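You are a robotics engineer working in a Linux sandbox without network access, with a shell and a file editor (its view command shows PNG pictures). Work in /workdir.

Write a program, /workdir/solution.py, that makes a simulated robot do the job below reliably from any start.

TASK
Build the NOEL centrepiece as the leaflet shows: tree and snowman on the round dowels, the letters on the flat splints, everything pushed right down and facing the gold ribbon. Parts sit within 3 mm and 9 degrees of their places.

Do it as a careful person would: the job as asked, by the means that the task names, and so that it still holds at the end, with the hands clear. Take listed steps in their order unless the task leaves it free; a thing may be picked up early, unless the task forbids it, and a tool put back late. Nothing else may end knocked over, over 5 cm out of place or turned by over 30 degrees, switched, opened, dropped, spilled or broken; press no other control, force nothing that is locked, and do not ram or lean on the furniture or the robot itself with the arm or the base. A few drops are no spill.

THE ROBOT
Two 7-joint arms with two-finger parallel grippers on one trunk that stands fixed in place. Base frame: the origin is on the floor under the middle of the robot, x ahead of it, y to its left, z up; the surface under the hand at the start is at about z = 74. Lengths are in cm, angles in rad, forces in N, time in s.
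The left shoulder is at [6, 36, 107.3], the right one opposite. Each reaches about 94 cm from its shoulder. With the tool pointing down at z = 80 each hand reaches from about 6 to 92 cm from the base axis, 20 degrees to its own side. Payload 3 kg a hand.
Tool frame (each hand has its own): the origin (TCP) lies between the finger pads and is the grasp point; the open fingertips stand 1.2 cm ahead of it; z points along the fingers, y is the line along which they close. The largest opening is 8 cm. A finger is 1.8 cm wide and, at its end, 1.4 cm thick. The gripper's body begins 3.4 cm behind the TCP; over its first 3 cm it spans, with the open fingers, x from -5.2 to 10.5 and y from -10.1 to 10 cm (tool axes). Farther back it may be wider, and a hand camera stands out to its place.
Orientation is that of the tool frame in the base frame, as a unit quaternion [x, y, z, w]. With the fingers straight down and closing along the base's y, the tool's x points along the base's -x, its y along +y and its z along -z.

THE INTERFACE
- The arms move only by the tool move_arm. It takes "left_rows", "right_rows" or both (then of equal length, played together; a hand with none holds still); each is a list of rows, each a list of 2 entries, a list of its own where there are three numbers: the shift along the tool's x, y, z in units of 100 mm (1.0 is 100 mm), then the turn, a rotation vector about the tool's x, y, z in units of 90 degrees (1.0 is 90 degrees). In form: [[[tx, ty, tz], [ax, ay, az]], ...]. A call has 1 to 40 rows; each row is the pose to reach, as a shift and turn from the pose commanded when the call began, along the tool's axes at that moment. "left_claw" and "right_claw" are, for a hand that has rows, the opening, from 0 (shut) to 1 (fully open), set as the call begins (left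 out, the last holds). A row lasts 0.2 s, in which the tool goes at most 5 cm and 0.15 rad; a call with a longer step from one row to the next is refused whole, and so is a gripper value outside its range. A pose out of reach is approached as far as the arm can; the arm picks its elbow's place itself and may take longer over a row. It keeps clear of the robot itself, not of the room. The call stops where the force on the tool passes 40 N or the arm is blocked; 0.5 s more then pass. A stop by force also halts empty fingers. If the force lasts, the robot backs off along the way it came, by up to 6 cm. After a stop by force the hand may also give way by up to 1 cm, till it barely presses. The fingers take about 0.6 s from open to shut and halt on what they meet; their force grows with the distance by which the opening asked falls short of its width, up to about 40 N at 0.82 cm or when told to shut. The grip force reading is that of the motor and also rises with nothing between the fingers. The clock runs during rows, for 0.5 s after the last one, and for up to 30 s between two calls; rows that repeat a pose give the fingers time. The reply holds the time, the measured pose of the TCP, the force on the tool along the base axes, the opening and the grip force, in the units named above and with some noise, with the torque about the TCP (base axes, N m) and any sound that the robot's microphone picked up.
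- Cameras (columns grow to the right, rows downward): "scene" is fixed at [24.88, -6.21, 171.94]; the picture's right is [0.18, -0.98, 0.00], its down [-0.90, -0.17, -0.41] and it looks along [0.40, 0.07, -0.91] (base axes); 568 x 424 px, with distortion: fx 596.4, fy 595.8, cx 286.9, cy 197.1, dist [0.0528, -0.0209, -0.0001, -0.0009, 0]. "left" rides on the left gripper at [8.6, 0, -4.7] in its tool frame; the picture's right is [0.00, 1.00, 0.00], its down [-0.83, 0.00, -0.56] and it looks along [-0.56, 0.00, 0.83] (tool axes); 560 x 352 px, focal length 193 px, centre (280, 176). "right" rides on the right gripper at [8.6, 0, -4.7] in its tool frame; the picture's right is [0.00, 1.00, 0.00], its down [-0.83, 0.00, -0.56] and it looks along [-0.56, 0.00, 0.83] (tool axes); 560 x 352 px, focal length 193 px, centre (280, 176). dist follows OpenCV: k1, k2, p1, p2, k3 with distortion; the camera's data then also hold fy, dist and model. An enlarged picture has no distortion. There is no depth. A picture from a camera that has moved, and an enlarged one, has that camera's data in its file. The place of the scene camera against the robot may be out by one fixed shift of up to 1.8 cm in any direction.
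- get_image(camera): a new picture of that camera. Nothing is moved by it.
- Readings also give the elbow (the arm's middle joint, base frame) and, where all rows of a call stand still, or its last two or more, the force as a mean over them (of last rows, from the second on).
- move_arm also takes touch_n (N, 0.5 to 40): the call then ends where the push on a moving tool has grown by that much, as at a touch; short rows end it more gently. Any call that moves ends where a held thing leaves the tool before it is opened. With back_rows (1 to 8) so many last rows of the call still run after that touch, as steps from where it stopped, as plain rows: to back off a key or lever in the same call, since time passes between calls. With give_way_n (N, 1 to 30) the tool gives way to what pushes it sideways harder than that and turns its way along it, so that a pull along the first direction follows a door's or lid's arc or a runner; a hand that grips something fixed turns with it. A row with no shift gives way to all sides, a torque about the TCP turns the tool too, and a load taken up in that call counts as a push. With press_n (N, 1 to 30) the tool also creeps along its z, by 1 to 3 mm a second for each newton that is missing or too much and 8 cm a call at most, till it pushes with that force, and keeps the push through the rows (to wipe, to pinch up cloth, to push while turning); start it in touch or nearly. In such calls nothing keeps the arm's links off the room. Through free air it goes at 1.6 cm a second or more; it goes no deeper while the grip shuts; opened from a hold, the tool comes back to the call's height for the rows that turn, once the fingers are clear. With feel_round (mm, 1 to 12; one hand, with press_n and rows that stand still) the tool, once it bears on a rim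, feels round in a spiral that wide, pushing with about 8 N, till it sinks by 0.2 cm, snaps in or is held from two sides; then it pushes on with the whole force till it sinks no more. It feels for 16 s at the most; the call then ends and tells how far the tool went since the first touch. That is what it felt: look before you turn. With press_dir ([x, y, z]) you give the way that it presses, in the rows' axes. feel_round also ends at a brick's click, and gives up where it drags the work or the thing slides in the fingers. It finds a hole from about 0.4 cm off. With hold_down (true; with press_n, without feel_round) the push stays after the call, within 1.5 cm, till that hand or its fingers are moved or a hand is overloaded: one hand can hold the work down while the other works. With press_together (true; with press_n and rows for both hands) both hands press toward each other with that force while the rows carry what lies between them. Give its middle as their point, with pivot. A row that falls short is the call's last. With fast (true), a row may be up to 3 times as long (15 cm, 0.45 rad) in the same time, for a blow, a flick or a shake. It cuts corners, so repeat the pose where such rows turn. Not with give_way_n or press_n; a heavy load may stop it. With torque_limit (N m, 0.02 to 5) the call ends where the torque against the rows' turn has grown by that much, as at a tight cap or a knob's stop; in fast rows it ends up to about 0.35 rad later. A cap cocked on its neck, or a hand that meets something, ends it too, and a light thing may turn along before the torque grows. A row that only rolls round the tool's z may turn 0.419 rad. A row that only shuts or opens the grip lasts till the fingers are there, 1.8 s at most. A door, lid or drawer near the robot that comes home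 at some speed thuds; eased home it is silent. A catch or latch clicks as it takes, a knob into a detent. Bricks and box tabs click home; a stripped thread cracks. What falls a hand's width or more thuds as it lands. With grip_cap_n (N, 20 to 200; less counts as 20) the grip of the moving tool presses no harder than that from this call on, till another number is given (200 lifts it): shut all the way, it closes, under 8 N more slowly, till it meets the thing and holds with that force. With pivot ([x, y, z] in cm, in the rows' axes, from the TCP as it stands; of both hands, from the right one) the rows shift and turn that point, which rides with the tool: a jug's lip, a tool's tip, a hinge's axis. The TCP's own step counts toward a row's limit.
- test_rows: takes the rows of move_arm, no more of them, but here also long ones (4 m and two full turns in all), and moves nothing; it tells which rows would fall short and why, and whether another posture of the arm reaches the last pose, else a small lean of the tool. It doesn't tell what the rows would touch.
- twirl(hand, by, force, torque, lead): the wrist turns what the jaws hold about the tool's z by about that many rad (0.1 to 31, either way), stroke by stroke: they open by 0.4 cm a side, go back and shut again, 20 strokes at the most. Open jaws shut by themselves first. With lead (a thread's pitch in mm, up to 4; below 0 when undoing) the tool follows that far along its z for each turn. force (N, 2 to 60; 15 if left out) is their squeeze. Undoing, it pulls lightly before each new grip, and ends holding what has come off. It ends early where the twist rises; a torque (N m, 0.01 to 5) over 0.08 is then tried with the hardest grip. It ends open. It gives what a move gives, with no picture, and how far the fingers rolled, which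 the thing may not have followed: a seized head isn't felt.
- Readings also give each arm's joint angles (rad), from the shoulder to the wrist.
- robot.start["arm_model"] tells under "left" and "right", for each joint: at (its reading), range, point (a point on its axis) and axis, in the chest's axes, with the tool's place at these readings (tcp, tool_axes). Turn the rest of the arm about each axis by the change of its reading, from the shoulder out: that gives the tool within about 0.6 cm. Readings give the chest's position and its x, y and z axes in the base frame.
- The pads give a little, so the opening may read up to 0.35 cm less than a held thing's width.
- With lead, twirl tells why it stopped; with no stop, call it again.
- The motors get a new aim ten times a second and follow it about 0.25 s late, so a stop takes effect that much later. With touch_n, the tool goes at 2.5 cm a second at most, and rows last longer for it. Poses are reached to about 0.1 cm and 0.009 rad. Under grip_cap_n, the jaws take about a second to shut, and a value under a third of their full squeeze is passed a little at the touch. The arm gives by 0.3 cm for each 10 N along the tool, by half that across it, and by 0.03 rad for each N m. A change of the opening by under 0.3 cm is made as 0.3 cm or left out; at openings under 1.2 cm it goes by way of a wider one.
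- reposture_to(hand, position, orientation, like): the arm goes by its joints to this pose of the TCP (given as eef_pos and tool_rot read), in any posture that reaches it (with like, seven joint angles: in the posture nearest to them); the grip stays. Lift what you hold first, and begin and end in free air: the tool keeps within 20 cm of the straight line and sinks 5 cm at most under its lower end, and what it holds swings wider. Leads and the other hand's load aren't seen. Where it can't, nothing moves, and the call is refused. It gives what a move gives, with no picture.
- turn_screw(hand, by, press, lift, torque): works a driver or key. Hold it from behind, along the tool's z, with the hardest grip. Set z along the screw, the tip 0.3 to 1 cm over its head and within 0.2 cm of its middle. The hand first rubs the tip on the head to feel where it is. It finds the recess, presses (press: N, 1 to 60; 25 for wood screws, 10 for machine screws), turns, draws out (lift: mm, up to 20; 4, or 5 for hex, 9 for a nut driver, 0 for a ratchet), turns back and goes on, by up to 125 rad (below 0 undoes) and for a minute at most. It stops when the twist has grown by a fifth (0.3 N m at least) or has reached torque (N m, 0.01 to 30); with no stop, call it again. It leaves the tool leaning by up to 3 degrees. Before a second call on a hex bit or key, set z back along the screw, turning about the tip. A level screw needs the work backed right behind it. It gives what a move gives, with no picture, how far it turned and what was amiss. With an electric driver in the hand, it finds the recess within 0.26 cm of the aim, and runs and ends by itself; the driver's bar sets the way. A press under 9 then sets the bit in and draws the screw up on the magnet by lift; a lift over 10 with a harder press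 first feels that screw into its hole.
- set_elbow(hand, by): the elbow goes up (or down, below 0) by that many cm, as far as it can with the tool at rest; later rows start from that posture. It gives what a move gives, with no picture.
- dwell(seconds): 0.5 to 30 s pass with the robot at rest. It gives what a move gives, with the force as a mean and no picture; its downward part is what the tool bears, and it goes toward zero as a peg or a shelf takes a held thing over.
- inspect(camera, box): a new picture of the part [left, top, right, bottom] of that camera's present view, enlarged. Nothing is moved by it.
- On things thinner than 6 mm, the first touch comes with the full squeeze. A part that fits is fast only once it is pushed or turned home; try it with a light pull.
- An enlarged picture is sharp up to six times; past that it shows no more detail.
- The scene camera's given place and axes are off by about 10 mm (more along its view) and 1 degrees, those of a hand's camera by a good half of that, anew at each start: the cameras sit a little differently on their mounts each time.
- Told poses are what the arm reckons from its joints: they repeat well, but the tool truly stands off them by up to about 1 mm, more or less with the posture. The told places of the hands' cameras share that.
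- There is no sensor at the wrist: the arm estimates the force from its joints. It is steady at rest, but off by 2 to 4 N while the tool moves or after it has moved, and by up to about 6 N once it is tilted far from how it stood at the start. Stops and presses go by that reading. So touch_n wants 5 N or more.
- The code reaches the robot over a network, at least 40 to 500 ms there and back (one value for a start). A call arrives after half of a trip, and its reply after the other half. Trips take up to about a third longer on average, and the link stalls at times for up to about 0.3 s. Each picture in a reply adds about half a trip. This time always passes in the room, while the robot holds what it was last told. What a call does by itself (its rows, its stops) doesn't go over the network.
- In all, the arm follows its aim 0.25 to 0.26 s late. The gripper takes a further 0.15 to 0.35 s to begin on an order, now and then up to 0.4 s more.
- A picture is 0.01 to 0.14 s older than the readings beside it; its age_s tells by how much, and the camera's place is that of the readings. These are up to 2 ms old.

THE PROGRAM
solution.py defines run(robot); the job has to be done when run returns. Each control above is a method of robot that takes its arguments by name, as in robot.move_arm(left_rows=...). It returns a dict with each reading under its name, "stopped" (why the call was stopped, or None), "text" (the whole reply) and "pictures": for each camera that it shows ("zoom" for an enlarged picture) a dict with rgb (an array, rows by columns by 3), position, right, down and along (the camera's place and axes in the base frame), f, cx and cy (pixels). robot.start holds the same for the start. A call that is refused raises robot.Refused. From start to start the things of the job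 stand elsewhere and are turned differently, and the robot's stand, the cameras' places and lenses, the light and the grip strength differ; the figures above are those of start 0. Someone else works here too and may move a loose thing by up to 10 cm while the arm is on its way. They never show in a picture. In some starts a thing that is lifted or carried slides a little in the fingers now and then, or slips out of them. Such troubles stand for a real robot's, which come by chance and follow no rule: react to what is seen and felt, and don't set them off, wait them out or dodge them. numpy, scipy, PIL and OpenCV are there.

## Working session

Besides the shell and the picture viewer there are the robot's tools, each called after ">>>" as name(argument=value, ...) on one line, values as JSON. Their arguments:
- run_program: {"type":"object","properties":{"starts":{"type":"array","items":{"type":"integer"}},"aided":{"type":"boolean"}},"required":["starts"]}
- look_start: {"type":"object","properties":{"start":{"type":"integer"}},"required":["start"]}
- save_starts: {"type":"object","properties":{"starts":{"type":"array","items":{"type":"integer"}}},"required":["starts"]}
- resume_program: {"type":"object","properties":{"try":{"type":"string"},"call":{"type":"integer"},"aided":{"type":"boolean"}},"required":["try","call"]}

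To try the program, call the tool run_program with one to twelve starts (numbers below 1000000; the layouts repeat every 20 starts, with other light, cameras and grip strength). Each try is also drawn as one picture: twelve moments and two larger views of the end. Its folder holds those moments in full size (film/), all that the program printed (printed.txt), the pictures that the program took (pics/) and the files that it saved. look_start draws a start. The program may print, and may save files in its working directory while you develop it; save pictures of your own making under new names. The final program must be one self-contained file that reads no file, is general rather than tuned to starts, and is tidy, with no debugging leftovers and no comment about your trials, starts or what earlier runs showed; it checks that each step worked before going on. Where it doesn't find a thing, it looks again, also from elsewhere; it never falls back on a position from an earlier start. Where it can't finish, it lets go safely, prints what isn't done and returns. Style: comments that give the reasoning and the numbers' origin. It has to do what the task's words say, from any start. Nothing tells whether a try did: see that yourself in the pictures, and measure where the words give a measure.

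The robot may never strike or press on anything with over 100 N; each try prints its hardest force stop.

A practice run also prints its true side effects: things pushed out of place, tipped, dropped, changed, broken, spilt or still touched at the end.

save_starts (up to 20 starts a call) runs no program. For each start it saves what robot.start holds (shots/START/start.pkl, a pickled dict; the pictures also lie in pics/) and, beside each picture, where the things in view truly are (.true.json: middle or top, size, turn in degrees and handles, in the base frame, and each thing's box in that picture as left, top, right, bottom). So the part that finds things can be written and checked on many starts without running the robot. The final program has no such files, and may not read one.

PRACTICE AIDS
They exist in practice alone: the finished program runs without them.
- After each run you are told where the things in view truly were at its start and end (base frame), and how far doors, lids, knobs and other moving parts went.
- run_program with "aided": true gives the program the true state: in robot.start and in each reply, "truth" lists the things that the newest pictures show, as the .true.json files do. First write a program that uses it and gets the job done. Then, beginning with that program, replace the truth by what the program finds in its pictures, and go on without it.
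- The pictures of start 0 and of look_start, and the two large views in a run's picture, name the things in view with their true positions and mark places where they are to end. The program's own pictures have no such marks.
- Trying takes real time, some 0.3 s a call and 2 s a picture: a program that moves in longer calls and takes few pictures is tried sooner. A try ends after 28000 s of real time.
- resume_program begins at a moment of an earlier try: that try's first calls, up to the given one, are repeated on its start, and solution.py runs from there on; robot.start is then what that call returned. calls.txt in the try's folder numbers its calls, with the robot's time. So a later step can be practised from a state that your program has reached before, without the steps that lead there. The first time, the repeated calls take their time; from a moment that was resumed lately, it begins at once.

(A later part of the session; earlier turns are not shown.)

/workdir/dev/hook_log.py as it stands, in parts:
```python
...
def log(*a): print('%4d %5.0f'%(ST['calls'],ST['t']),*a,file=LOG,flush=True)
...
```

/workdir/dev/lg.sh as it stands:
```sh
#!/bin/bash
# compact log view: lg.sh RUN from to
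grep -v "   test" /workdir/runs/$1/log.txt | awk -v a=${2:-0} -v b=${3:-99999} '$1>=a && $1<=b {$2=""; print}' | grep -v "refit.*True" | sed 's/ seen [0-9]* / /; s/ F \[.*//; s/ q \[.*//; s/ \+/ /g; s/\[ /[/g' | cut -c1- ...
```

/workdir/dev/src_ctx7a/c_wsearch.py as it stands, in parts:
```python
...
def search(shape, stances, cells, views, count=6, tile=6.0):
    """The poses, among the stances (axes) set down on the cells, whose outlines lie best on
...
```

```bash
cd /workdir/dev; cat > stat_ins.py <<'E'
import re,sys,glob
pat=sys.argv[1]
for f in sorted(sum((glob.glob(f'/workdir/runs/{r}_*/log.txt') for r in sys.argv[2:]),[])):
    cur=None; last=None
    for l in open(f):
        m=re.search(r'PICK (.*?) (left|right) cost (\S+) w (\S+) .*? at (\[.*?\]).* lean (\[.*?\])',l)
        if m:
            if cur: print(cur)
            cur=f"{f.split('start')[1].split('/')[0]:>3} {m[1][4:]:6s} {m[2][0]} w{m[4]} {m[5]} {m[6]}".replace('  ',' ') if re.search(pat,m[1]) else None; continue
        if not cur: continue
        m=re.search(r'hand w (\S+) N (\S+)',l)
        if m: prev=last; last=f'{m[1]}/{m[2]}'
        m=re.search(r'sink (\S+) (\S+) foot (\[.*\])',l)
        if m: cur+=(f' | {prev}' if m[1]=='0.55' else '')+f" >{last} {m[2][0]}{re.sub(' +',' ',m[3])}"
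        m=re.search(r'MISHAP (insert|pick) (.*)',l)
        if m: cur+=' !!'+m[2][:30]
    if cur: print(cur)
E
python3 stat_ins.py 'the [NOE]$' 039 037 | sed 's/\[ /[/g; s/ \]/]/g; s/0\././g'
```

```text
 28 N   r w2.0 [. . 5.3] [-24.  .] | 2.0/6.0 >2.0/5.8 T[.05 .03 .06] >2.0/6.7 T[.02 .03 .11]
 28 O   r w2.0 [. -.8 5.3] [12. -.] | 2.0/9.0 >2.0/8.4 T[.03 -.06 .] >2.0/8.3 T[.01 -. .08]
 28 E   r w2.0 [. . 5.3] [-12.  .] | 1.73/2.1 >1.7/1.6 T[.01 -.18 .03] >1.73/1.7 T[-.02 -.06 .04]
 32 N   r w5.1 [. -1.8 5.] [-. -12.] | 3.86/2.8 >3.86/2.9 T[.04 .16 .26] >4.79/1.1 F[.04 .23 .73] !!the N's splint is not in its p
 33 N   r w5.1 [. -1.8 5.] [-. -12.] | 4.37/1.3 >4.33/1.1 T[-.02 .08 .3] >4.33/1.9 F[-.03 .09 1.04] | 4.37/1.6 >4.37/1.2 T[.05 .11 .32] >4.37/1.9 F[.03 .08 1.06] | 4.37/1.8 >4.33/1.6 T[.15 . .23] >4.37/2.4 T[.22 .02 .65]
 33 O   r w2.0 [. . 5.3] [12. -.] | 1.81/3.8 >1.81/3.6 T[.06 -.04 .04] >1.78/1.4 T[.01 -.04 .1]
 33 E   r w2.0 [. . 5.3] [. -.]
 33 E   r w2.0 [. . 5.3] [-12.  .] | 1.63/2.6 >1.66/3.4 T[-.02 .19 -.17] >1.66/4.4 T[-.03 -.03 .05]
 31 N   r w2.0 [. -3.6 5.3] [. -.]
 31 N   r w2.0 [. . 5.3] [-24. -.] | 1.96/8.8 >1.93/8.4 T[.04 -.01 -.01] >1.93/7.4 T[.03 -.02 .14]
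 31 O   r w2.0 [. .8 5.3] [12. .] | 1.96/7.9 >1.96/8.0 T[.04 .22 -.12] >1.93/6.5 T[-. .16 .11]
 31 E   r w2.0 [. . 5.3] [-12. -.] | 1.82/2.6 >1.76/1.2 F[.12 .02 .53] | 1.76/2.0 >1.76/1.7 F[-.01 .06 .48] | 1.8/2.8 >1.76/1.9 F[-.04 .06 .53] | 1.78/2.7 >1.78/1.7 F[-.1 .01 .55] !!it has slid too far in the fin
 31 E   r w2.0 [. . 5.3] [-12. -.] | 1.73/2.3 >1.73/2.3 T[.02 -.29 .16] >1.69/1.5 T[.01 -.16 .15]
 34 N   r w2.0 [. . 5.3] [-24. -.] | 2.0/6.3 >2.0/6.3 T[.03 .02 -.05] >2.0/6.8 T[.03 .01 .09]
 34 O   r w2.0 [. .8 5.8] [. -.] | 2.0/6.3 >2.0/5.9 T[.02 -.14 .17] >2.0/6.4 T[.04 -.06 .15]
 34 E   r w2.0 [. . 5.3] [. -.]
 34 E   r w2.0 [. 1.4 5.3] [. -.] | 2.0/5.4 >2.0/5.1 T[-.01 -. -.15] >1.85/2.1 T[-.05 .03 .2]
 35 N   r w2.0 [. . 5.3] [-24. -.] | 2.0/4.5 >2.0/4.4 T[-.08 -.05 -.01] >2.0/4.0 T[-. -.08 .1]
 37 N   r w2.0 [. . 5.3] [. -.]
 37 N   r w2.0 [. . 5.3] [-24. -.] | 1.87/8.9 >1.83/2.9 T[.05 -.08 -.29] >1.95/8.0 T[.03 -.12 .18]
 38 N   r w2.0 [. . 5.3] [-24.  .] | 2.0/6.3 >2.0/6.6 T[.01 .06 -.02] >2.0/6.7 T[.01 .01 .]
 38 O   r w2.0 [. . 5.3] [12. -.] | 1.89/3.8 >1.89/4.2 T[-.03 -.2 .26] >1.89/3.3 T[-.05 .01 .04]
 38 E   r w2.0 [. 1.4 5.3] [. -.] !!it is not in the hand
 39 O   r w2.0 [. . 5.3] [8. -8.]
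 40 N   r w2.0 [. . 5.3] [-24.  .] !!the arm fell short
 40 N   r w2.0 [. . 5.3] [-24.  .] !!the arm fell short
 40 N   r w2.0 [. . 5.3] [-24.  .] !!the arm fell short
 40 N   r w5.1 [-.3 -1.8 1.5] [-. .] | 1.87/5.5 >1.8/3.7 F[.02 -.49 .55] | 1.8/3.2 >1.84/4.0 F[-.08 1.62 .77] !!it has slid too far in the fin
 40 N   l w2.0 [. -4.  1.6] [-. -.]
```

```bash
cd /workdir/dev; n=$(grep -n "BUILD 17" ../runs/039_start31/log.txt | head -1 | cut -d: -f2 | awk '{print $1}'); ./lg.sh 039_start31 $n | head -70
```

```text
1058 examine the O (array([0.12, -0.03, 0.02]), 'yaw -179.5 tilt 0.1') [172] sc 0.98 seen 93
1058 == BUILD 17 the E
1059 PICK the E right cost 0.99 w 2.0 open 3.4 at [0. 0. 5.3] from [45.6 -29.1 78. ] yaw 82 to [42.2 -3.5 77.6] yaw 90 lean [-12. -0.] rise 0.00
1071 close 1.75 True 1.78 3.0
1072 hand w 1.78 N 3.0 rel [-0. 0.07 0.05] [0.2 -0.3 -0. ] [175] sc 0.99 n 1 z 80.50
1075 hand w 1.76 N 1.7 rel [-0.01 0.06 0.07] [0.2 -0.3 -0. ] [176] sc 0.99 n 1 z 83.46
1084 sight [-0.03 0.03 0.07] [177] sc 0.81 d [-0.1 0.01 0.03] r [0.1 -0.2 -0.1] n1
1086 hand w 1.76 N 1.9 rel [-0.03 0.06 0.2 ] [0.2 -0.5 0. ] [178] sc 0.98 n 1 z 94.86
1088 hand w 1.82 N 2.6 rel [-0.02 0.07 0.25] [0.1 -0.6 -0.1] [179] sc 0.93 n 1 z 85.81
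1091 hand w 1.76 N 1.2 rel [0.02 0.07 -0.26] [0.3 -0.1 -0. ] [180] sc 0.93 n 3 z 84.10
1091 sink 0.55 False foot [0.12 0.02 0.53]
1101 sight [-0.05 -0.03 0.07] [181] sc 0.77 d [-0. -0.06 0. ] r [-0.2 -0.6 0.4] n1
1103 hand w 1.78 N 1.7 rel [0.01 0.06 -0.11] [0.2 -0.3 0. ] [182] sc 0.96 n 1 z 94.92
1105 hand w 1.76 N 2.0 rel [0.03 0.07 -0.05] [0.1 -0.5 -0. ] [183] sc 0.97 n 1 z 85.50
1108 hand w 1.76 N 1.7 rel [0.11 0.07 -0.48] [0.3 -1.8 0. ] [184] sc 0.94 n 3 z 83.81
1108 sink 0.55 False foot [-0.01 0.06 0.48]
1118 sight [-0.03 -0.05 0.04] [185] sc 0.82 d [0.01 -0.01 -0.03] r [0.1 0.2 0.2] n1
1120 hand w 1.76 N 1.2 rel [0.16 0.07 -0.38] [0.2 -1.2 -0. ] [186] sc 0.98 n 1 z 94.35
1122 hand w 1.8 N 2.8 rel [0.16 0.07 -0.35] [0.2 -1.3 -0. ] [187] sc 0.94 n 1 z 85.13
1125 hand w 1.76 N 1.9 rel [0.1 0.07 -0.88] [0.2 0.7 0.1] [188] sc 0.98 n 3 z 83.44
1125 sink 0.55 False foot [-0.04 0.06 0.53]
1135 sight [-0.04 0.01 0.04] [189] sc 0.82 d [-0.01 0.06 -0. ] r [-0.1 0.1 0.1] n1
1137 hand w 1.78 N 1.8 rel [0.09 0.07 -0.74] [0.3 0.8 0. ] [190] sc 0.96 n 1 z 93.93
1139 hand w 1.78 N 2.7 rel [0.23 0.06 -0.8 ] [0.2 -0. -0. ] [191] sc 0.89 n 1 z 84.83
1142 hand w 1.78 N 1.7 rel [0.29 0.05 -1.37] [0.1 0. 0.5] [192] sc 0.94 n 3 z 82.95
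1142 sink 0.55 False foot [-0.1 0.01 0.55]
1152 sight [-0.04 -0.03 0.09] [193] sc 0.80 d [-0.01 -0.05 0.05] r [-0.1 0.1 -0.1] n1
1154 hand w 1.76 N 1.9 rel [0.2 0.07 -1.11] [0.2 0.4 -0. ] [194] sc 0.97 n 1 z 93.46
1156 hand w 1.78 N 2.0 rel [0.18 0.07 -1.05] [0.2 0.4 0. ] [195] sc 0.95 n 3 z 84.46
1157 MISHAP insert it has slid too far in the fingers
1157 MISHAP step it has slid too far in the fingers
1159 PUT AWAY
1163 hand w 1.76 N 1.3 rel [0.18 0.07 -0.93] [0.2 0.3 -0. ] [196] sc 0.99 n 1 z 80.81
1165 let go w 1.78 2.0
1181 study the E (array([45.7, -29.1, 78. ]), 'up', array([0., -0., 1.]), 'yaw -8') [197] sc 0.94 d [0.1 0. -0.01] r [-0. 0.1 -0.1] n1
1182 PICK the E right cost 0.99 w 2.0 open 3.4 at [0. 0. 5.3] from [45.7 -29.1 78. ] yaw 82 to [42.2 -3.5 77.6] yaw 90 lean [-12. -0.] rise 0.00
1194 close 1.75 True 1.73 2.0
1195 hand w 1.73 N 2.0 rel [0.03 0.07 -0.01] [0.2 0.2 -0.1] [200] sc 0.99 n 1 z 80.45
1198 hand w 1.75 N 2.2 rel [0.03 0.07 0.04] [0.2 0.2 -0. ] [201] sc 0.99 n 1 z 83.41
1207 sight [-0.02 0. 0.03] [202] sc 0.78 d [0.03 0.04 -0.06] r [0.1 0.1 -0.2] n1
1209 hand w 1.73 N 1.7 rel [-0. 0.07 0.2 ] [0.2 -0.2 -0. ] [203] sc 0.98 n 1 z 94.85
1211 hand w 1.73 N 2.3 rel [0. 0.07 0.24] [0.2 -0.2 -0.1] [204] sc 0.93 n 1 z 85.72
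1214 hand w 1.73 N 2.3 rel [0.27 0.06 0.11] [0.2 1.3 -0. ] [205] sc 0.87 n 48 z 84.00
1214 sink 0.55 True foot [0.02 -0.29 0.16]
1217 hand w 1.69 N 1.5 rel [0.13 0.07 0.09] [0.1 0.9 -0.1] [206] sc 0.91 n 3 z 83.32
1217 sink 0.8 True foot [0.01 -0.16 0.15]
1217 let go w 1.69 1.5
1230 examine the E (array([0.08, -0.11, 0.03]), 'yaw 0.1 tilt 0.1') [207] sc 0.99 seen 99
1239 examine the largest tier (array([0.03, -0.06, 0.11]), 'yaw -60.8 tilt 0.1') [208] sc 0.94 seen 43
1248 examine the large tier (array([0.03, -0.07, 0.12]), 'yaw -4.7 tilt 0.2') [209] sc 0.87 seen 39
1257 examine the small tier (array([0.02, -0.07, 0.11]), 'yaw 107.9 tilt 0.1') [210] sc 0.86 seen 33
1266 examine the smallest tier (array([0.03, -0.07, 0.11]), 'yaw -14.2 tilt 0.3') [211] sc 0.80 seen 20
1275 examine the star (array([0.02, -0.05, 0.09]), 'yaw 1.9 tilt 0.1') [212] sc 0.76 seen 70
1296 examine the body (array([0.01, -0.06, 0.1 ]), 'yaw 0.1 tilt 0.7') [213] sc 0.83 seen 111
1317 examine the head (array([0.02, -0.07, 0.1 ]), 'yaw 0.0 tilt 0.4') [214] sc 0.88 seen 98
1326 examine the hat (array([0.05, -0.02, 0.03]), 'yaw 31.6 tilt 0.5') [215] sc 0.92 seen 67
1335 examine the N (array([0.01, -0.01, 0.03]), 'yaw -0.2 tilt 0.1') [216] sc 0.98 seen 114
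1344 examine the L (array([0.07, -0.07, 0.02]), 'yaw 0.1 tilt 0.2') [217] sc 0.98 seen 81
1353 examine the O (array([0.06, -0.04, 0.04]), 'yaw -179.6 tilt 0.1') [218] sc 0.97 seen 95
1362 examine the E (array([0.08, -0.1 , 0.03]), 'yaw 0.0 tilt 0.1') [219] sc 0.98 seen 102
1364 END cpu 115 real 1506 MB 300 {'move_arm': (539, 800), 'get_image': (22, 17), 'test_rows': (247, 60), 'inspect': (405, 239), 'dwell': (150, 110), 'reposture_to': (1, 3)}
```

```bash
cd /workdir; wc -l dev/src/*.py
```

```text
    85 dev/src/a_head.py
   146 dev/src/b_shape.py
    70 dev/src/b_yparts.py
   192 dev/src/c_view.py
   118 dev/src/c_wsearch.py
   123 dev/src/c_xplinth.py
   213 dev/src/d_arm.py
    64 dev/src/d_hand.py
   328 dev/src/e_bench.py
   135 dev/src/f_plan.py
   557 dev/src/g_job.py
  2031 total
```

```bash
cd /workdir/dev; cat src/g_job.py
```

```text
# ---------------------------------------------------------------- the job

BERTH = 1.5  # what the hand and its load keep from all things on their way
HOVER = 6.0  # from here the camera shows a part with its neighbours
TOUCH_FORCE = 8.0  # twice the error of the force reading
# Hand poses for calibration, over the plinth: x, y to the arm's side, z, yaw to that side, pitch.
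# Turns about all axes tell the camera's place on the hand from the plinth's place.
CALIBRATION = ((-8, 9, 17, 0, 0), (0, 5, 17, 1.2, 0), (3, 0, 16, 0, 0.3), (-1, -9, 16, -0.2, 0),
               (-7, 0, 16, 0, -0.35), (0, -5, 17, -1.3, 0), (2, 0, 17, -2.9, 0))
# Where to aim again after a miss. The jaws centre a part, so it is out mostly along the pads, where
# the camera has to judge distance. A slot takes its splint from 1.1 mm off.
NUDGES = (0, 0.13, -0.13, 0, 0.22, -0.22)
STAND_OFF = 18  # a hand that has drawn back so far is clear of the other one, however that is turned
MOST_STEPS = 14  # for one part


def viewpoint(target, yaw, back, height):
    """The tool pose that has the camera so far back from and over a target."""
    tool = tool_pose((0, 0, 0), yaw)
    return shifted(tool, target + turn(EZ * yaw) @ (-back, 0, height) - apply(tool, MOUNT[:3, 3]))


def around(points, margin):
    """The points, each moved out by a margin along every axis."""
    return (np.reshape(points, (-1, 1, 3)) + margin * np.vstack([np.eye(3), -np.eye(3)])).reshape(-1, 3)


class Job:
    def __init__(self, robot):
        self.arms = []
        self.arms += [Arm(robot, name, self.arms) for name in ("left", "right")]
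        self.bench, self.active = None, self.arms[0]

    # ------------------------------------------------------------ getting about

    def route(self, arm, start, goal, load, relief):
        """Up, across as low as is clear, and down."""
        points = hand_points(arm.width, load.grip.width if load else FULL_OPENING)
        if load:
            points = np.vstack([points, apply(load.pose, load.part.shape.skin)])
        path = [start, *arm.between(start, [goal], 1.0, 0.08)]
        height = BERTH + max(p[2, 3] + relief.rise(apply(p, points), BERTH) for p in path)
        return [at_height(p, max(p[2, 3], height)) for p in (start, goal)]

    def over(self, arm, goal):
        """The way from here to a goal, or to as near over it as is clear."""
        return self.route(arm, arm.aim, goal, arm.load, self.bench.relief())

    def park(self, arm):
        """Puts a hand high and out to its side, where the other arm never needs the room."""
        home = tool_pose((38, 54 * arm.side, 122))
        if gap(arm.aim, home)[0] > 2:
            way = self.over(arm, home) if self.bench else (at_height(arm.aim, 108), home)
            arm.attempt(*way if arm.reaches(*way) else [at_height(arm.aim, 112)])
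        if (arm.twisted() or gap(arm.aim, home)[0] > 2) and arm.measured[2, 3] > 105:
            arm.untwist(home)

    def call(self, arm):
        """Makes room for an arm."""
        self.active = arm
        for other in self.arms:
            if other is not arm or arm.twisted():
                self.park(other)

    # ------------------------------------------------------------ looking

    def find_plinth(self):
        for x, y in ((36, 24), (46, 20), (30, 30)):
            for arm in self.arms:
                arm.move(at_height(arm.aim, 112), tool_pose((x, y * arm.side, 112)))
            plinth = guess_plinth([arm.picture() for arm in self.arms])
            if plinth is not None:
                yield plinth

    def calibrate(self, arm, plinth):
        """Finds the camera's mount and white from the plinth's holes. Returns the plinth's pose, or None."""
        self.call(arm)
        views, pixels = [], []
        for x, y, z, yaw, pitch in CALIBRATION:
            goal = tool_pose(plinth[:3, 3] + (x, y * arm.side, z), yaw * arm.side, EY * pitch)
            if arm.reaches(goal):
                arm.move(goal)
                views.append(arm.picture(around(apply(plinth, PLINTH.corners * (1, 1, 0)), 0.5)))
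        # The plinth's outline looks the same from both ends; its holes don't.
        flips = [(p, [match_holes(view, p) for view in views]) for p in (plinth, plinth @ pose(axes=turn(EZ * np.pi)))]
        plinth, matches = max(flips, key=lambda flip: sum(score for _, score in flip[1]))
        pixels = [holes for holes, _ in matches]
        if np.isfinite(pixels).sum() < 2 * 20:
            return None
        mount, plinth, miss = calibrate(views, pixels, plinth)
        if miss > 0.08:
            return None
        arm.mount, arm.gains = mount, white_gains(views, plinth)
        return plinth

    def nearest_arm(self, point):
        return min(self.arms, key=lambda arm: np.linalg.norm(arm.shoulder - point))

    def look_round(self, arm, target, back=14, height=30, turned=0.0, points=None):
        """Views of a place from four sides: wide ones, or enlarged to some points."""
        self.call(arm)
        views = []
        for yaw in (-3.0, -1.55, 0, 1.4):
            goal = viewpoint(target, (yaw + turned) * arm.side, back, height)
            way = self.over(arm, goal) if self.bench else [at_height(arm.aim, goal[2, 3]), goal]
            if arm.reaches(*way):
                arm.move(*way)
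                views.append(arm.panorama() if points is None else arm.picture(points))
        return views

    def prepare(self):
        """Calibrates both cameras on the plinth, and finds everything else with them."""
        for guess in self.find_plinth():
            views, plinths = [], []
            for arm in self.arms:
                plinths.append(self.calibrate(arm, guess))
                if plinths[-1] is None:
                    break
                views += self.look_round(arm, apply(plinths[-1], (4, 0, BOARD_TOP)) + EY * 23 * arm.side)
            else:
                self.bench = Bench(pose(np.mean(plinths, 0)[:3, 3], plinths[0][:3, :3]))
                self.bench.find(views)
                return
        raise Mishap("the plinth was not found")

    def find_missing(self):
        """Looks for what is missing: where it was last, then all over, from new sides each time.
        Returns whether all is found."""
        bench = self.bench
        sides = [apply(bench.frame, (4, y, BOARD_TOP)) for y in (23, -23, 0)]
        for (turned, back, height), side in itertools.product(((0, 14, 28), (0.5, 10, 22), (-0.5, 16, 34)), (None, *sides)):
            missing = [thing for thing in bench.things if thing.pose is None]
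            last = [np.r_[thing.last_place[:2], sides[0][2]] for thing in missing if thing.last_place is not None]
            for target in last[:1] if side is None else [side] * bool(missing):
                bench.find(self.look_round(self.nearest_arm(target), target, back, height, turned))
        return all(thing.pose is not None for thing in bench.things)

    def circle(self, arm, part):
        """Close views of a part from four sides, low enough to show a ball's beads."""
        return self.look_round(arm, part.place(), 11, 13, points=around(apply(part.pose, part.shape.corners), 1.0))

    def study(self, part):
        """Looks at a loose part closely, and searches anew if it isn't as it seemed from afar."""
        bench, place = self.bench, part.place()
        arm = self.nearest_arm(place)
        placed, score = bench.refined(part, part.pose, self.circle(arm, part))
        if score > 1.4 * bench.SURE:
            part.pose = bench.settled(part, placed)
            return
        views = self.look_round(arm, place, 9, 18)
        part.lose()
        bench.find(views)
        if part.pose is None:
            part.mirages.append(place)
            raise Mishap("it is not where it seemed to be")

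    def views_of(self, arm, points, tool):
        """Close views of points from both sides of a tool pose, and from more nearly above. The arm
        keeps its posture, so its small errors are the same in these views as in the work that follows."""
        views = []
        for x, y in ((0, 4), (-6, 0), (0, -4)):
            way = self.over(arm, shifted(tool, (tool[:3, :2] @ (x, y)) * (1, 1, 0)))
            if arm.reaches(*way):
                arm.move(*way)
                views.append(arm.picture(points))
        return views

    def in_hand(self, arm, rises=(0,)):
        """The pose of the held part in the tool frame. It may have ridden up by one of the rises,
        or else have slid or turned between the pads."""
        part, grip, last = arm.load
        if not arm.holds():
            raise Mishap("it is not in the hand")
        view = arm.picture(around(apply(arm.measured @ last, part.shape.corners), 1.0))
        # The pads give: the opening reads 1.7 mm under what the pictures show. A rigid part gets the
        # same leeway in its width, or the blur of its edges would pass for a change of distance.
        squash = min((arm.width + 0.17) / grip.width, 1) if part.foam else 1
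        pads = pose(EZ * PAD_MIDDLE)
        turns = [EY * 0, EY * 0.2, EY * -0.2] + [EZ * 0.25, EZ * -0.25] * (part.shape.paint == "white")
        guesses = [shifted(view.tool @ last, EZ * rise) for rise in rises]
        for turned, x, z in itertools.product(turns, (0, 0.6, -0.6), (0, 0.6, -0.6, 1.2, -1.2)):
            guesses.append(view.tool @ pads @ pose((x, 0, z), turn(turned)) @ inverse(pads) @ last)
        held, best, full = last, 0, None
        for count, guess in enumerate(guesses, 1):
            placed, score, seen = self.bench.fit(
                part, guess, [view], spread=(0.15, 0.08, 0.12, 0.02, 0.06, 0.05), axes=view.tool[:3, :3],
                pivot=apply(inverse(last), EZ * PAD_MIDDLE), squash=(squash, 0.04), slack=1e-3)
            full = full or seen
            if full < 2.5 * part.shape.radius:  # its neighbours hide it
                break
            # A pose that hides the part behind the fingers has few edges to get wrong.
            merit = score * min(1.2 * seen / full, 1) - 0.06 * (count > len(rises))
            if merit > best + 0.01:
                held, best = inverse(view.tool) @ placed, merit
            if count >= len(rises) and best > (0.88 if part.shape.paint in ("red", "wood") else 0.72):
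                break
        else:
            if best < 0.3:
                raise Mishap("it can't be made out in the hand")
        distance, angle = gap(held, last)
        if distance > 0.3 or angle > 0.1:
            arm.load = Load(part, grip, held)
        # The squash draws a slot that is off the middle of the grip towards it.
        return pose(held[:3, 3] * (1, squash, 1), held[:3, :3])

    def sight(self, arm, part, hover):
        """Where a part's hole opens, or its peg ends, as this hand sees it."""
        bench, peg = self.bench, part.peg
        mouth = apply(bench.frame, part.seat + EZ * part.depth)
        views = self.views_of(arm, around(mouth, 2.5 if peg else 1.5), hover)
        if peg:
            placed, score, seen = bench.fit(peg, peg.pose, views, spread=(0.3, 0.3, 0.1, 0.03, 0.03, 0.05),
                                            pivot=EZ * peg.height, slack=0.02)
            if seen > 1 and score < 0.3:
                peg.lose()
                peg.done = False
                raise Mishap(f"{peg.name} is not in its place")
            peg.pose = placed
            return apply(placed, EZ * peg.height)
        seen = [hole_near(view, mouth) for view in views]
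        return np.mean([point for point in seen if point is not None] or [mouth], 0)

    def examine(self, part):
        """Looks at a part on its seat from the front. It is done if it sits as it should."""
        bench, guess = self.bench, part.pose
        for arm, yaw in itertools.product(sorted(self.arms, key=lambda arm: arm is not self.active), (0, 0.6, -0.6)):
            self.call(arm)
            views = self.views_of(arm, around(apply(guess, part.shape.corners), 1.0), viewpoint(part.place(), yaw, 11, 13))
            if len(views) > 1:
                break
        fits = [bench.fit(part, shifted(guess, EZ * z), views, spread=(0.25, 0.25, 0.3, 0.05, 0.05, 0.15), slack=0.02)
                for z in np.arange(0, part.slide + 1.1, 0.5)]
        placed, score, _ = max(fits, key=lambda entry: entry[1])
        part.done = False
        if score < 0.35:
            part.lose()
            raise Mishap("it is not on its seat")
        part.pose = placed
        part.pose = bench.refined(part, placed, views + (self.circle(arm, part) if part.ball else []))[0]
        faults = bench.faults(part, part.pose)
        part.done = not faults
        if faults:
            print(f"{part.name}: it is " + " and ".join(faults))

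    # ------------------------------------------------------------ handling

    def feasible(self, plans, limit=np.inf):
        """The best of the plans that its arm can follow all the way."""
        tried = []
        for plan in plans:
            arm, part = plan.arm, plan.part
            grasp, release = plan.start @ plan.grip.tool, shifted(plan.goal @ plan.grip.tool, EZ * plan.rise)
            if plan.cost > limit or len(tried) == 15:
                break
            if any(other is arm and gap(grasp, a)[1] + gap(release, b)[1] < 0.2 for other, a, b in tried):
                continue
            tried.append((arm, grasp, release))
            self.call(arm)
            load, hover = Load(part, plan.grip, inverse(plan.grip.tool)), shifted(release, EZ * (part.depth + 4 - plan.rise))
            if arm.reaches(*self.over(arm, shifted(grasp, EZ * HOVER)), grasp,
                           *self.route(arm, grasp, hover, load, self.bench.relief(part)), release):
                return plan
        return None

    def detour(self, planner, limit):
        """A plan that stands a part elsewhere, from where it can be seated."""
        part = planner.part
        grasps = planner.grasps(part.pose, part.grips + (part.spares if part.fallen() else []))
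        for spot in planner.free_spots():
            firsts = filter(None, (planner.plans(grasps, [goal]) for goal in planner.stood_on(spot)))
            legs = [(first, planner.to_seat(first[0].goal)) for first in firsts]
            for first, second in sorted(filter(all, legs), key=lambda leg: leg[0][0].cost + 2 * leg[1][0].cost)[:3]:
                plan = first[0].cost < limit and self.feasible(second, limit) and self.feasible(first, limit)
                if plan:
                    return plan
        return None

    def clearing(self, part, limit):
        """A plan that takes the neighbour away that hinders the fingers most."""
        options = []
        for other in self.bench.loose_near(part, 12):
            planner = Planner(self.bench, self.arms, part, other)
            cost = next((plan.cost for plan in itertools.chain(planner.to_seat(part.pose), planner.relays())), np.inf)
            if cost <= limit:
                options.append((cost, np.linalg.norm(other.place() - part.place()), other))
        for *_, other in sorted(options, key=lambda option: option[:2]):
            mover = Planner(self.bench, self.arms, other)
            goals = [goal for spot in mover.free_spots(8) if np.linalg.norm(spot - part.place()) > 10
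                     for goal in mover.stood_on(spot)]
            plan = self.feasible(mover.plans(mover.grasps(other.pose, other.grips), goals), limit)
            if plan:
                return plan
        return None

    def next_step(self, part):
        """The plan that seats a part. Where that is tight or out of reach, one that makes it much easier."""
        planner = Planner(self.bench, self.arms, part)
        plan = self.feasible(planner.to_seat(part.pose))
        if not self.bench.threaded(part) and (not plan or plan.cost > 3.2 and not part.moved):
            limit = plan.cost - 1.2 if plan else np.inf
            plan = (self.feasible(planner.relays(), limit) or part.stances and self.detour(planner, limit)
                    or self.clearing(part, limit) or plan)
        if not plan:
            raise Mishap("there is no room for a grip")
        return plan

    def approach(self, plan):
        """Brings the open fingers round a part."""
        arm, part, grip, bench = plan.arm, plan.part, plan.grip, self.bench
        part.pose = plan.start
        self.call(arm)
        arm.move(*self.over(arm, shifted(part.pose @ grip.tool, EZ * HOVER)), opening=plan.opening)
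        # Someone may have moved things meanwhile: look before going down, and again before closing.
        wide, views = arm.picture(), [arm.picture(around(apply(part.pose, part.shape.corners), 1.5))]
        if not all([*(bench.refit(other, [wide], False) for other in bench.loose_near(part, 14)), bench.refit(part, views)]):
            raise Mishap("something has been moved")
        if not Planner(bench, [arm], part).grasps(part.pose, [grip]):
            raise Mishap("the grip has no room")
        grasp = part.pose @ grip.tool
        arm.move(at_height(grasp, arm.aim[2, 3]), shifted(grasp, EZ * 4))
        if arm.attempt(grasp, step=0.5, touch_n=TOUCH_FORCE) and arm.measured[2, 3] > grasp[2, 3] + 0.2:
            raise Mishap("the fingers met something")

    def take(self, plan):
        """Closes on a part, anew until the grip is steady and central: a ball may dodge the pads."""
        arm, part, grip = plan.arm, plan.part, plan.grip
        shut = grip.shut
        for tries_left in reversed(range(5 if shut else 1)):
            if not self.bench.refit(part, [arm.picture(around(apply(part.pose, part.shape.corners), 0.8))]):
                raise Mishap("it has moved")
            shift = (part.pose @ grip.tool - arm.measured)[:3, 3] * (1, 1, 0)
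            if np.linalg.norm(shift) > 0.08:
                arm.move(shifted(arm.aim, shift), step=0.3)
            if part.fallen() and not part.stances:  # a lying stick is lower than a picture is exact
                arm.attempt(arm.aim @ pose(EZ * 0.8), step=0.04, touch_n=TOUCH_FORCE)
            stood, steady = part.pose, arm.close(shut)
            # The jaws centre the part and square it to the pads.
            slid = (inverse(arm.measured) @ stood @ grip.tool)[:3, 3] * (1, 0, 1)
            arm.load = Load(part, grip, pose(slid) @ inverse(grip.tool))
            part.lose()
            held = self.in_hand(arm) if arm.holds() or not tries_left else arm.load.pose
            if not tries_left or steady and arm.holds() and abs((held @ grip.tool)[0, 3]) < 0.5:
                return
            # Fingers that the foam holds off by over 1 mm hunt: ask for less squash.
            if arm.width > shut + 0.05:
                shut = min(shut + 0.15 * (grip.width - grip.shut), grip.width - 0.22)
            arm.claw(plan.opening)
            part.pose, arm.load = shifted(stood, (arm.measured @ held - stood)[:3, 3] * (1, 1, 0)), None

    def pick(self, plan):
        arm = plan.arm
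        self.approach(plan)
        if not plan.part.fallen():
            plan.part.origin = plan.part.pose
        self.take(plan)
        arm.move(shifted(arm.aim, EZ * 3), step=0.5, touch_n=2 * TOUCH_FORCE)
        arm.move(*self.over(arm, arm.aim))
        self.in_hand(arm)

    def present(self, giver):
        """Holds a part out for the other hand. Returns that hand's plan and where it has to grasp."""
        part, grip, _ = giver.load
        planner, seen = Planner(self.bench, self.arms, part), self.in_hand(giver)
        for _ in range(3):  # it may slide on the way
            held = seen
            for _, tool, plan in planner.meetings(giver, grip, held)[:40:2]:
                grasp = tool @ held @ plan.grip.tool
                if giver.reaches(*self.over(giver, tool)) and plan.arm.reaches(grasp @ pose(EZ * -STAND_OFF), grasp):
                    giver.move(*self.over(giver, tool))
                    seen = self.in_hand(giver)
                    if gap(seen, held)[0] < 0.25:
                        return plan, giver.measured @ seen @ plan.grip.tool
                    break
        raise Mishap("the hands can't meet")

    def hand_over(self, giver):
        """Passes the held part to the other hand, in a grip that can seat it. Returns that hand's plan."""
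        plan, grasp = self.present(giver)
        taker, part = plan.arm, plan.part
        try:
            taker.move(grasp @ pose(EZ * -STAND_OFF), grasp @ pose(EZ * -4), opening=plan.opening)
            taker.move(grasp, step=0.5, touch_n=TOUCH_FORCE)
            # The full squeeze would pull foam out of the other hand.
            taker.close(plan.grip.shut or (plan.grip.width - 0.5 if part.foam else 0))
            if not taker.holds():
                raise Mishap("the other hand missed it")
        except Mishap:
            taker.claw(plan.opening)
            self.withdraw(taker)
            raise
        giver.claw(giver.load.grip.width + 2 * LET_GO)
        giver.load, taker.load = None, Load(part, plan.grip, inverse(plan.grip.tool))
        self.withdraw(giver)
        self.call(taker)
        if part.foam and not plan.grip.shut:
            taker.close(0)
        self.in_hand(taker)
        return plan

    def withdraw(self, arm):
        """Takes an empty hand back along its fingers, and out of the way."""
        arm.attempt(arm.aim @ pose(EZ * -3), step=0.8)
        arm.attempt(arm.aim @ pose(EZ * (3 - STAND_OFF)))
        self.park(arm)

    def let_go(self, arm, placed):
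        part, grip, _ = arm.load
        arm.claw(grip.width + 2 * LET_GO)
        part.pose, arm.load = placed, None
        arm.move(shifted(arm.aim, EZ * 3), step=0.8)

    def sink(self, arm, goal, tool, way):
        """Pushes the held part down its last way to a pose. Returns whether it went on rather than
        stood on a rim: then it rides up in the fingers before the arm feels it, so the picture decides."""
        arm.attempt(goal @ tool, step=0.12, touch_n=1.25 * TOUCH_FORCE)
        x, y, z = (arm.measured @ self.in_hand(arm, (0, way / 2, way)) - goal)[:3, 3]
        return z < way - 0.17 and (np.hypot(x, y) < 0.3 or not arm.load.part.peg)

    def insert(self, plan):
        arm, part, grip, seat = plan.arm, plan.part, plan.grip, plan.goal
        planner = Planner(self.bench, [arm], part)
        for _ in NUDGES:
            hover = shifted(seat @ inverse(arm.load.pose), EZ * (part.depth + 4))
            nudge = NUDGES[part.aims % len(NUDGES)] * unit(hover[:3, 0] * (1, 1, 0))
            entry = pose(self.sight(arm, part, hover) + nudge, seat[:3, :3])
            arm.move(*self.over(arm, hover))
            for height in (1.2, 0.35):
                tool = inverse(self.in_hand(arm))
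                arm.move(shifted(entry, EZ * height) @ tool, step=1.5, touch_n=TOUCH_FORCE)
            # A loose dowel is drawn upright by what goes onto it; a splint stays as it was seen.
            end = seat if part.peg and part.peg.shape is DOWEL else at_height(entry, seat[2, 3])
            rise = planner.release(arm, end @ tool, grip, part.slide)[1]
            if rise > part.slide + 0.3:
                raise Mishap("it has slid too far in the fingers")
            part.aims += 1
            if self.sink(arm, shifted(entry, -EZ * 0.55), tool, 0.55):
                # Squashed foam has a narrow hole, and would jam on the peg and ride up in a light grip.
                if grip.shut and arm.width < grip.width - 0.45:
                    arm.claw(grip.width - 0.3)
                # Where the hand has room, go 1 mm past the seat: the arm's give makes that 3 N.
                last = shifted(end, EZ * (min(rise, part.slide) or -0.1))
                arm.attempt(last @ tool, step=0.25, touch_n=1.5 * TOUCH_FORCE)
                # What is not well on a short peg, or well in its hole, would topple.
                if part.depth > HOLE_DEPTH or self.sink(arm, last, tool, min(part.depth - 0.25, 0.8)):
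                    return self.let_go(arm, end)
            arm.move(at_height(arm.aim, hover[2, 3]), step=1.0)
        raise Mishap("it won't go on")

    def adjust(self, plan):
        """Turns a part that is on its peg and pushes it down, in a grip too loose to narrow its hole."""
        arm, part, grip = plan.arm, plan.part, plan.grip
        self.approach(plan)
        arm.close(grip.width - 0.35 if part.foam else 0)
        arm.load = Load(part, grip, inverse(arm.measured) @ part.pose)
        goal = shifted(plan.goal, EZ * (plan.rise or -0.1) + (part.pose - plan.goal)[:3, 3] * (1, 1, 0)) @ inverse(arm.load.pose)
        # Turned on what lies under it, it would take that along.
        lifted = shifted(arm.aim, EZ * 0.15)
        arm.attempt(lifted, at_height(goal, lifted[2, 3]), goal, step=0.25, touch_n=1.5 * TOUCH_FORCE)
        self.let_go(arm, plan.goal)

    def set_down(self, plan):
        arm, goal = plan.arm, shifted(plan.goal, EZ * plan.rise)
        for _ in ("across", "down"):
            arm.move(*self.over(arm, goal @ inverse(arm.load.pose)))
        tool = goal @ inverse(self.in_hand(arm))
        arm.move(at_height(tool, arm.aim[2, 3]), shifted(tool, EZ * 0.8), step=1.5, touch_n=TOUCH_FORCE)
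        arm.attempt(tool, step=0.15, touch_n=TOUCH_FORCE)
        self.let_go(arm, plan.goal)
        plan.part.moved = True

    def put_away(self, arm):
        """Puts the held part back where it stood, or stands it on a free spot, or else lays it there."""
        part, grip, held = arm.load
        planner = Planner(self.bench, [arm], part)
        spots = planner.free_spots()
        goals = [(0, part.origin, 0)] if part.origin is not None else []
        goals += [(0.5, goal, 0) for spot in spots for goal in planner.stood_on(spot) if part.stances]
        goals += [(9, part.shape.set_on(spot, axes), 1.5) for spot in spots for axes in turns_about_z(DOWN @ held[:3, :3], 8)]
        releases = [(cost, goal, *planner.release(arm, goal @ inverse(held), grip, fall)) for cost, goal, fall in goals]
        self.call(arm)
        for plan in by_cost(Plan(cost + more, arm, part, grip, 0, None, goal, rise) for cost, goal, more, rise in releases):
            tool = shifted(plan.goal, EZ * plan.rise) @ inverse(held)
            if arm.reaches(*self.over(arm, tool), tool):
                return self.set_down(plan)

    def recover(self):
        """After a mishap: lifts the hands clear and frees them."""
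        for arm in self.arms:
            try:
                if arm.load:
                    arm.load.part.last_place = arm.measured[:3, 3]
                    if not arm.holds():
                        arm.claw(arm.load.grip.width + 2 * LET_GO)
                        arm.load = None
                arm.move(*self.over(arm, arm.aim))
                if arm.load:
                    self.put_away(arm)
            except Mishap:
                pass
            if arm.load:
                arm.load.part.last_place = arm.measured[:3, 3]
                arm.claw(arm.load.grip.width + 2 * LET_GO)
                arm.load = None

    # ------------------------------------------------------------ the whole

    def step(self, part):
        """Does the next thing for a part, as it stands now. The next step checks that."""
        bench = self.bench
        if not bench.threaded(part) and (part.ball or part.steps > 1):
            self.study(part)
        if bench.threaded(part):
            self.examine(part)
        if part.done:
            return
        plan = self.next_step(part)
        if bench.threaded(part):
            return self.adjust(plan)
        self.pick(plan)
        if plan.goal is plan.start:
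            plan = self.hand_over(plan.arm)
        if gap(plan.goal, bench.seat(plan.part))[0] < 0.01:
            self.insert(plan)
        else:
            self.set_down(plan)

    def build(self):
        """Works on the first part that isn't done, until all are. Returns whether they are."""
        while part := next((part for part in self.bench.parts if not part.done), None):
            part.steps += 1
            try:
                if part.steps > MOST_STEPS or not self.find_missing():
                    return False
                self.step(part)
            except Mishap as mishap:
                print(f"{part.name}: {mishap}")
                self.recover()
        return True

    def work(self):
        try:
            self.prepare()
            if self.build():
                # Later work may have disturbed what was done before: go over all that shows once more.
                for part in self.bench.parts:
                    part.done = not part.peg
                self.build()
            for arm in self.arms:
                self.park(arm)
        except Mishap as mishap:
            print(f"Stopped: {mishap}")
        undone = [part.name for part in self.bench.parts if not part.done] if self.bench else ["all"]
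        print("Not done: " + ", ".join(undone) if undone else "The centrepiece is built.")


def run(robot):
    Job(robot).work()
```

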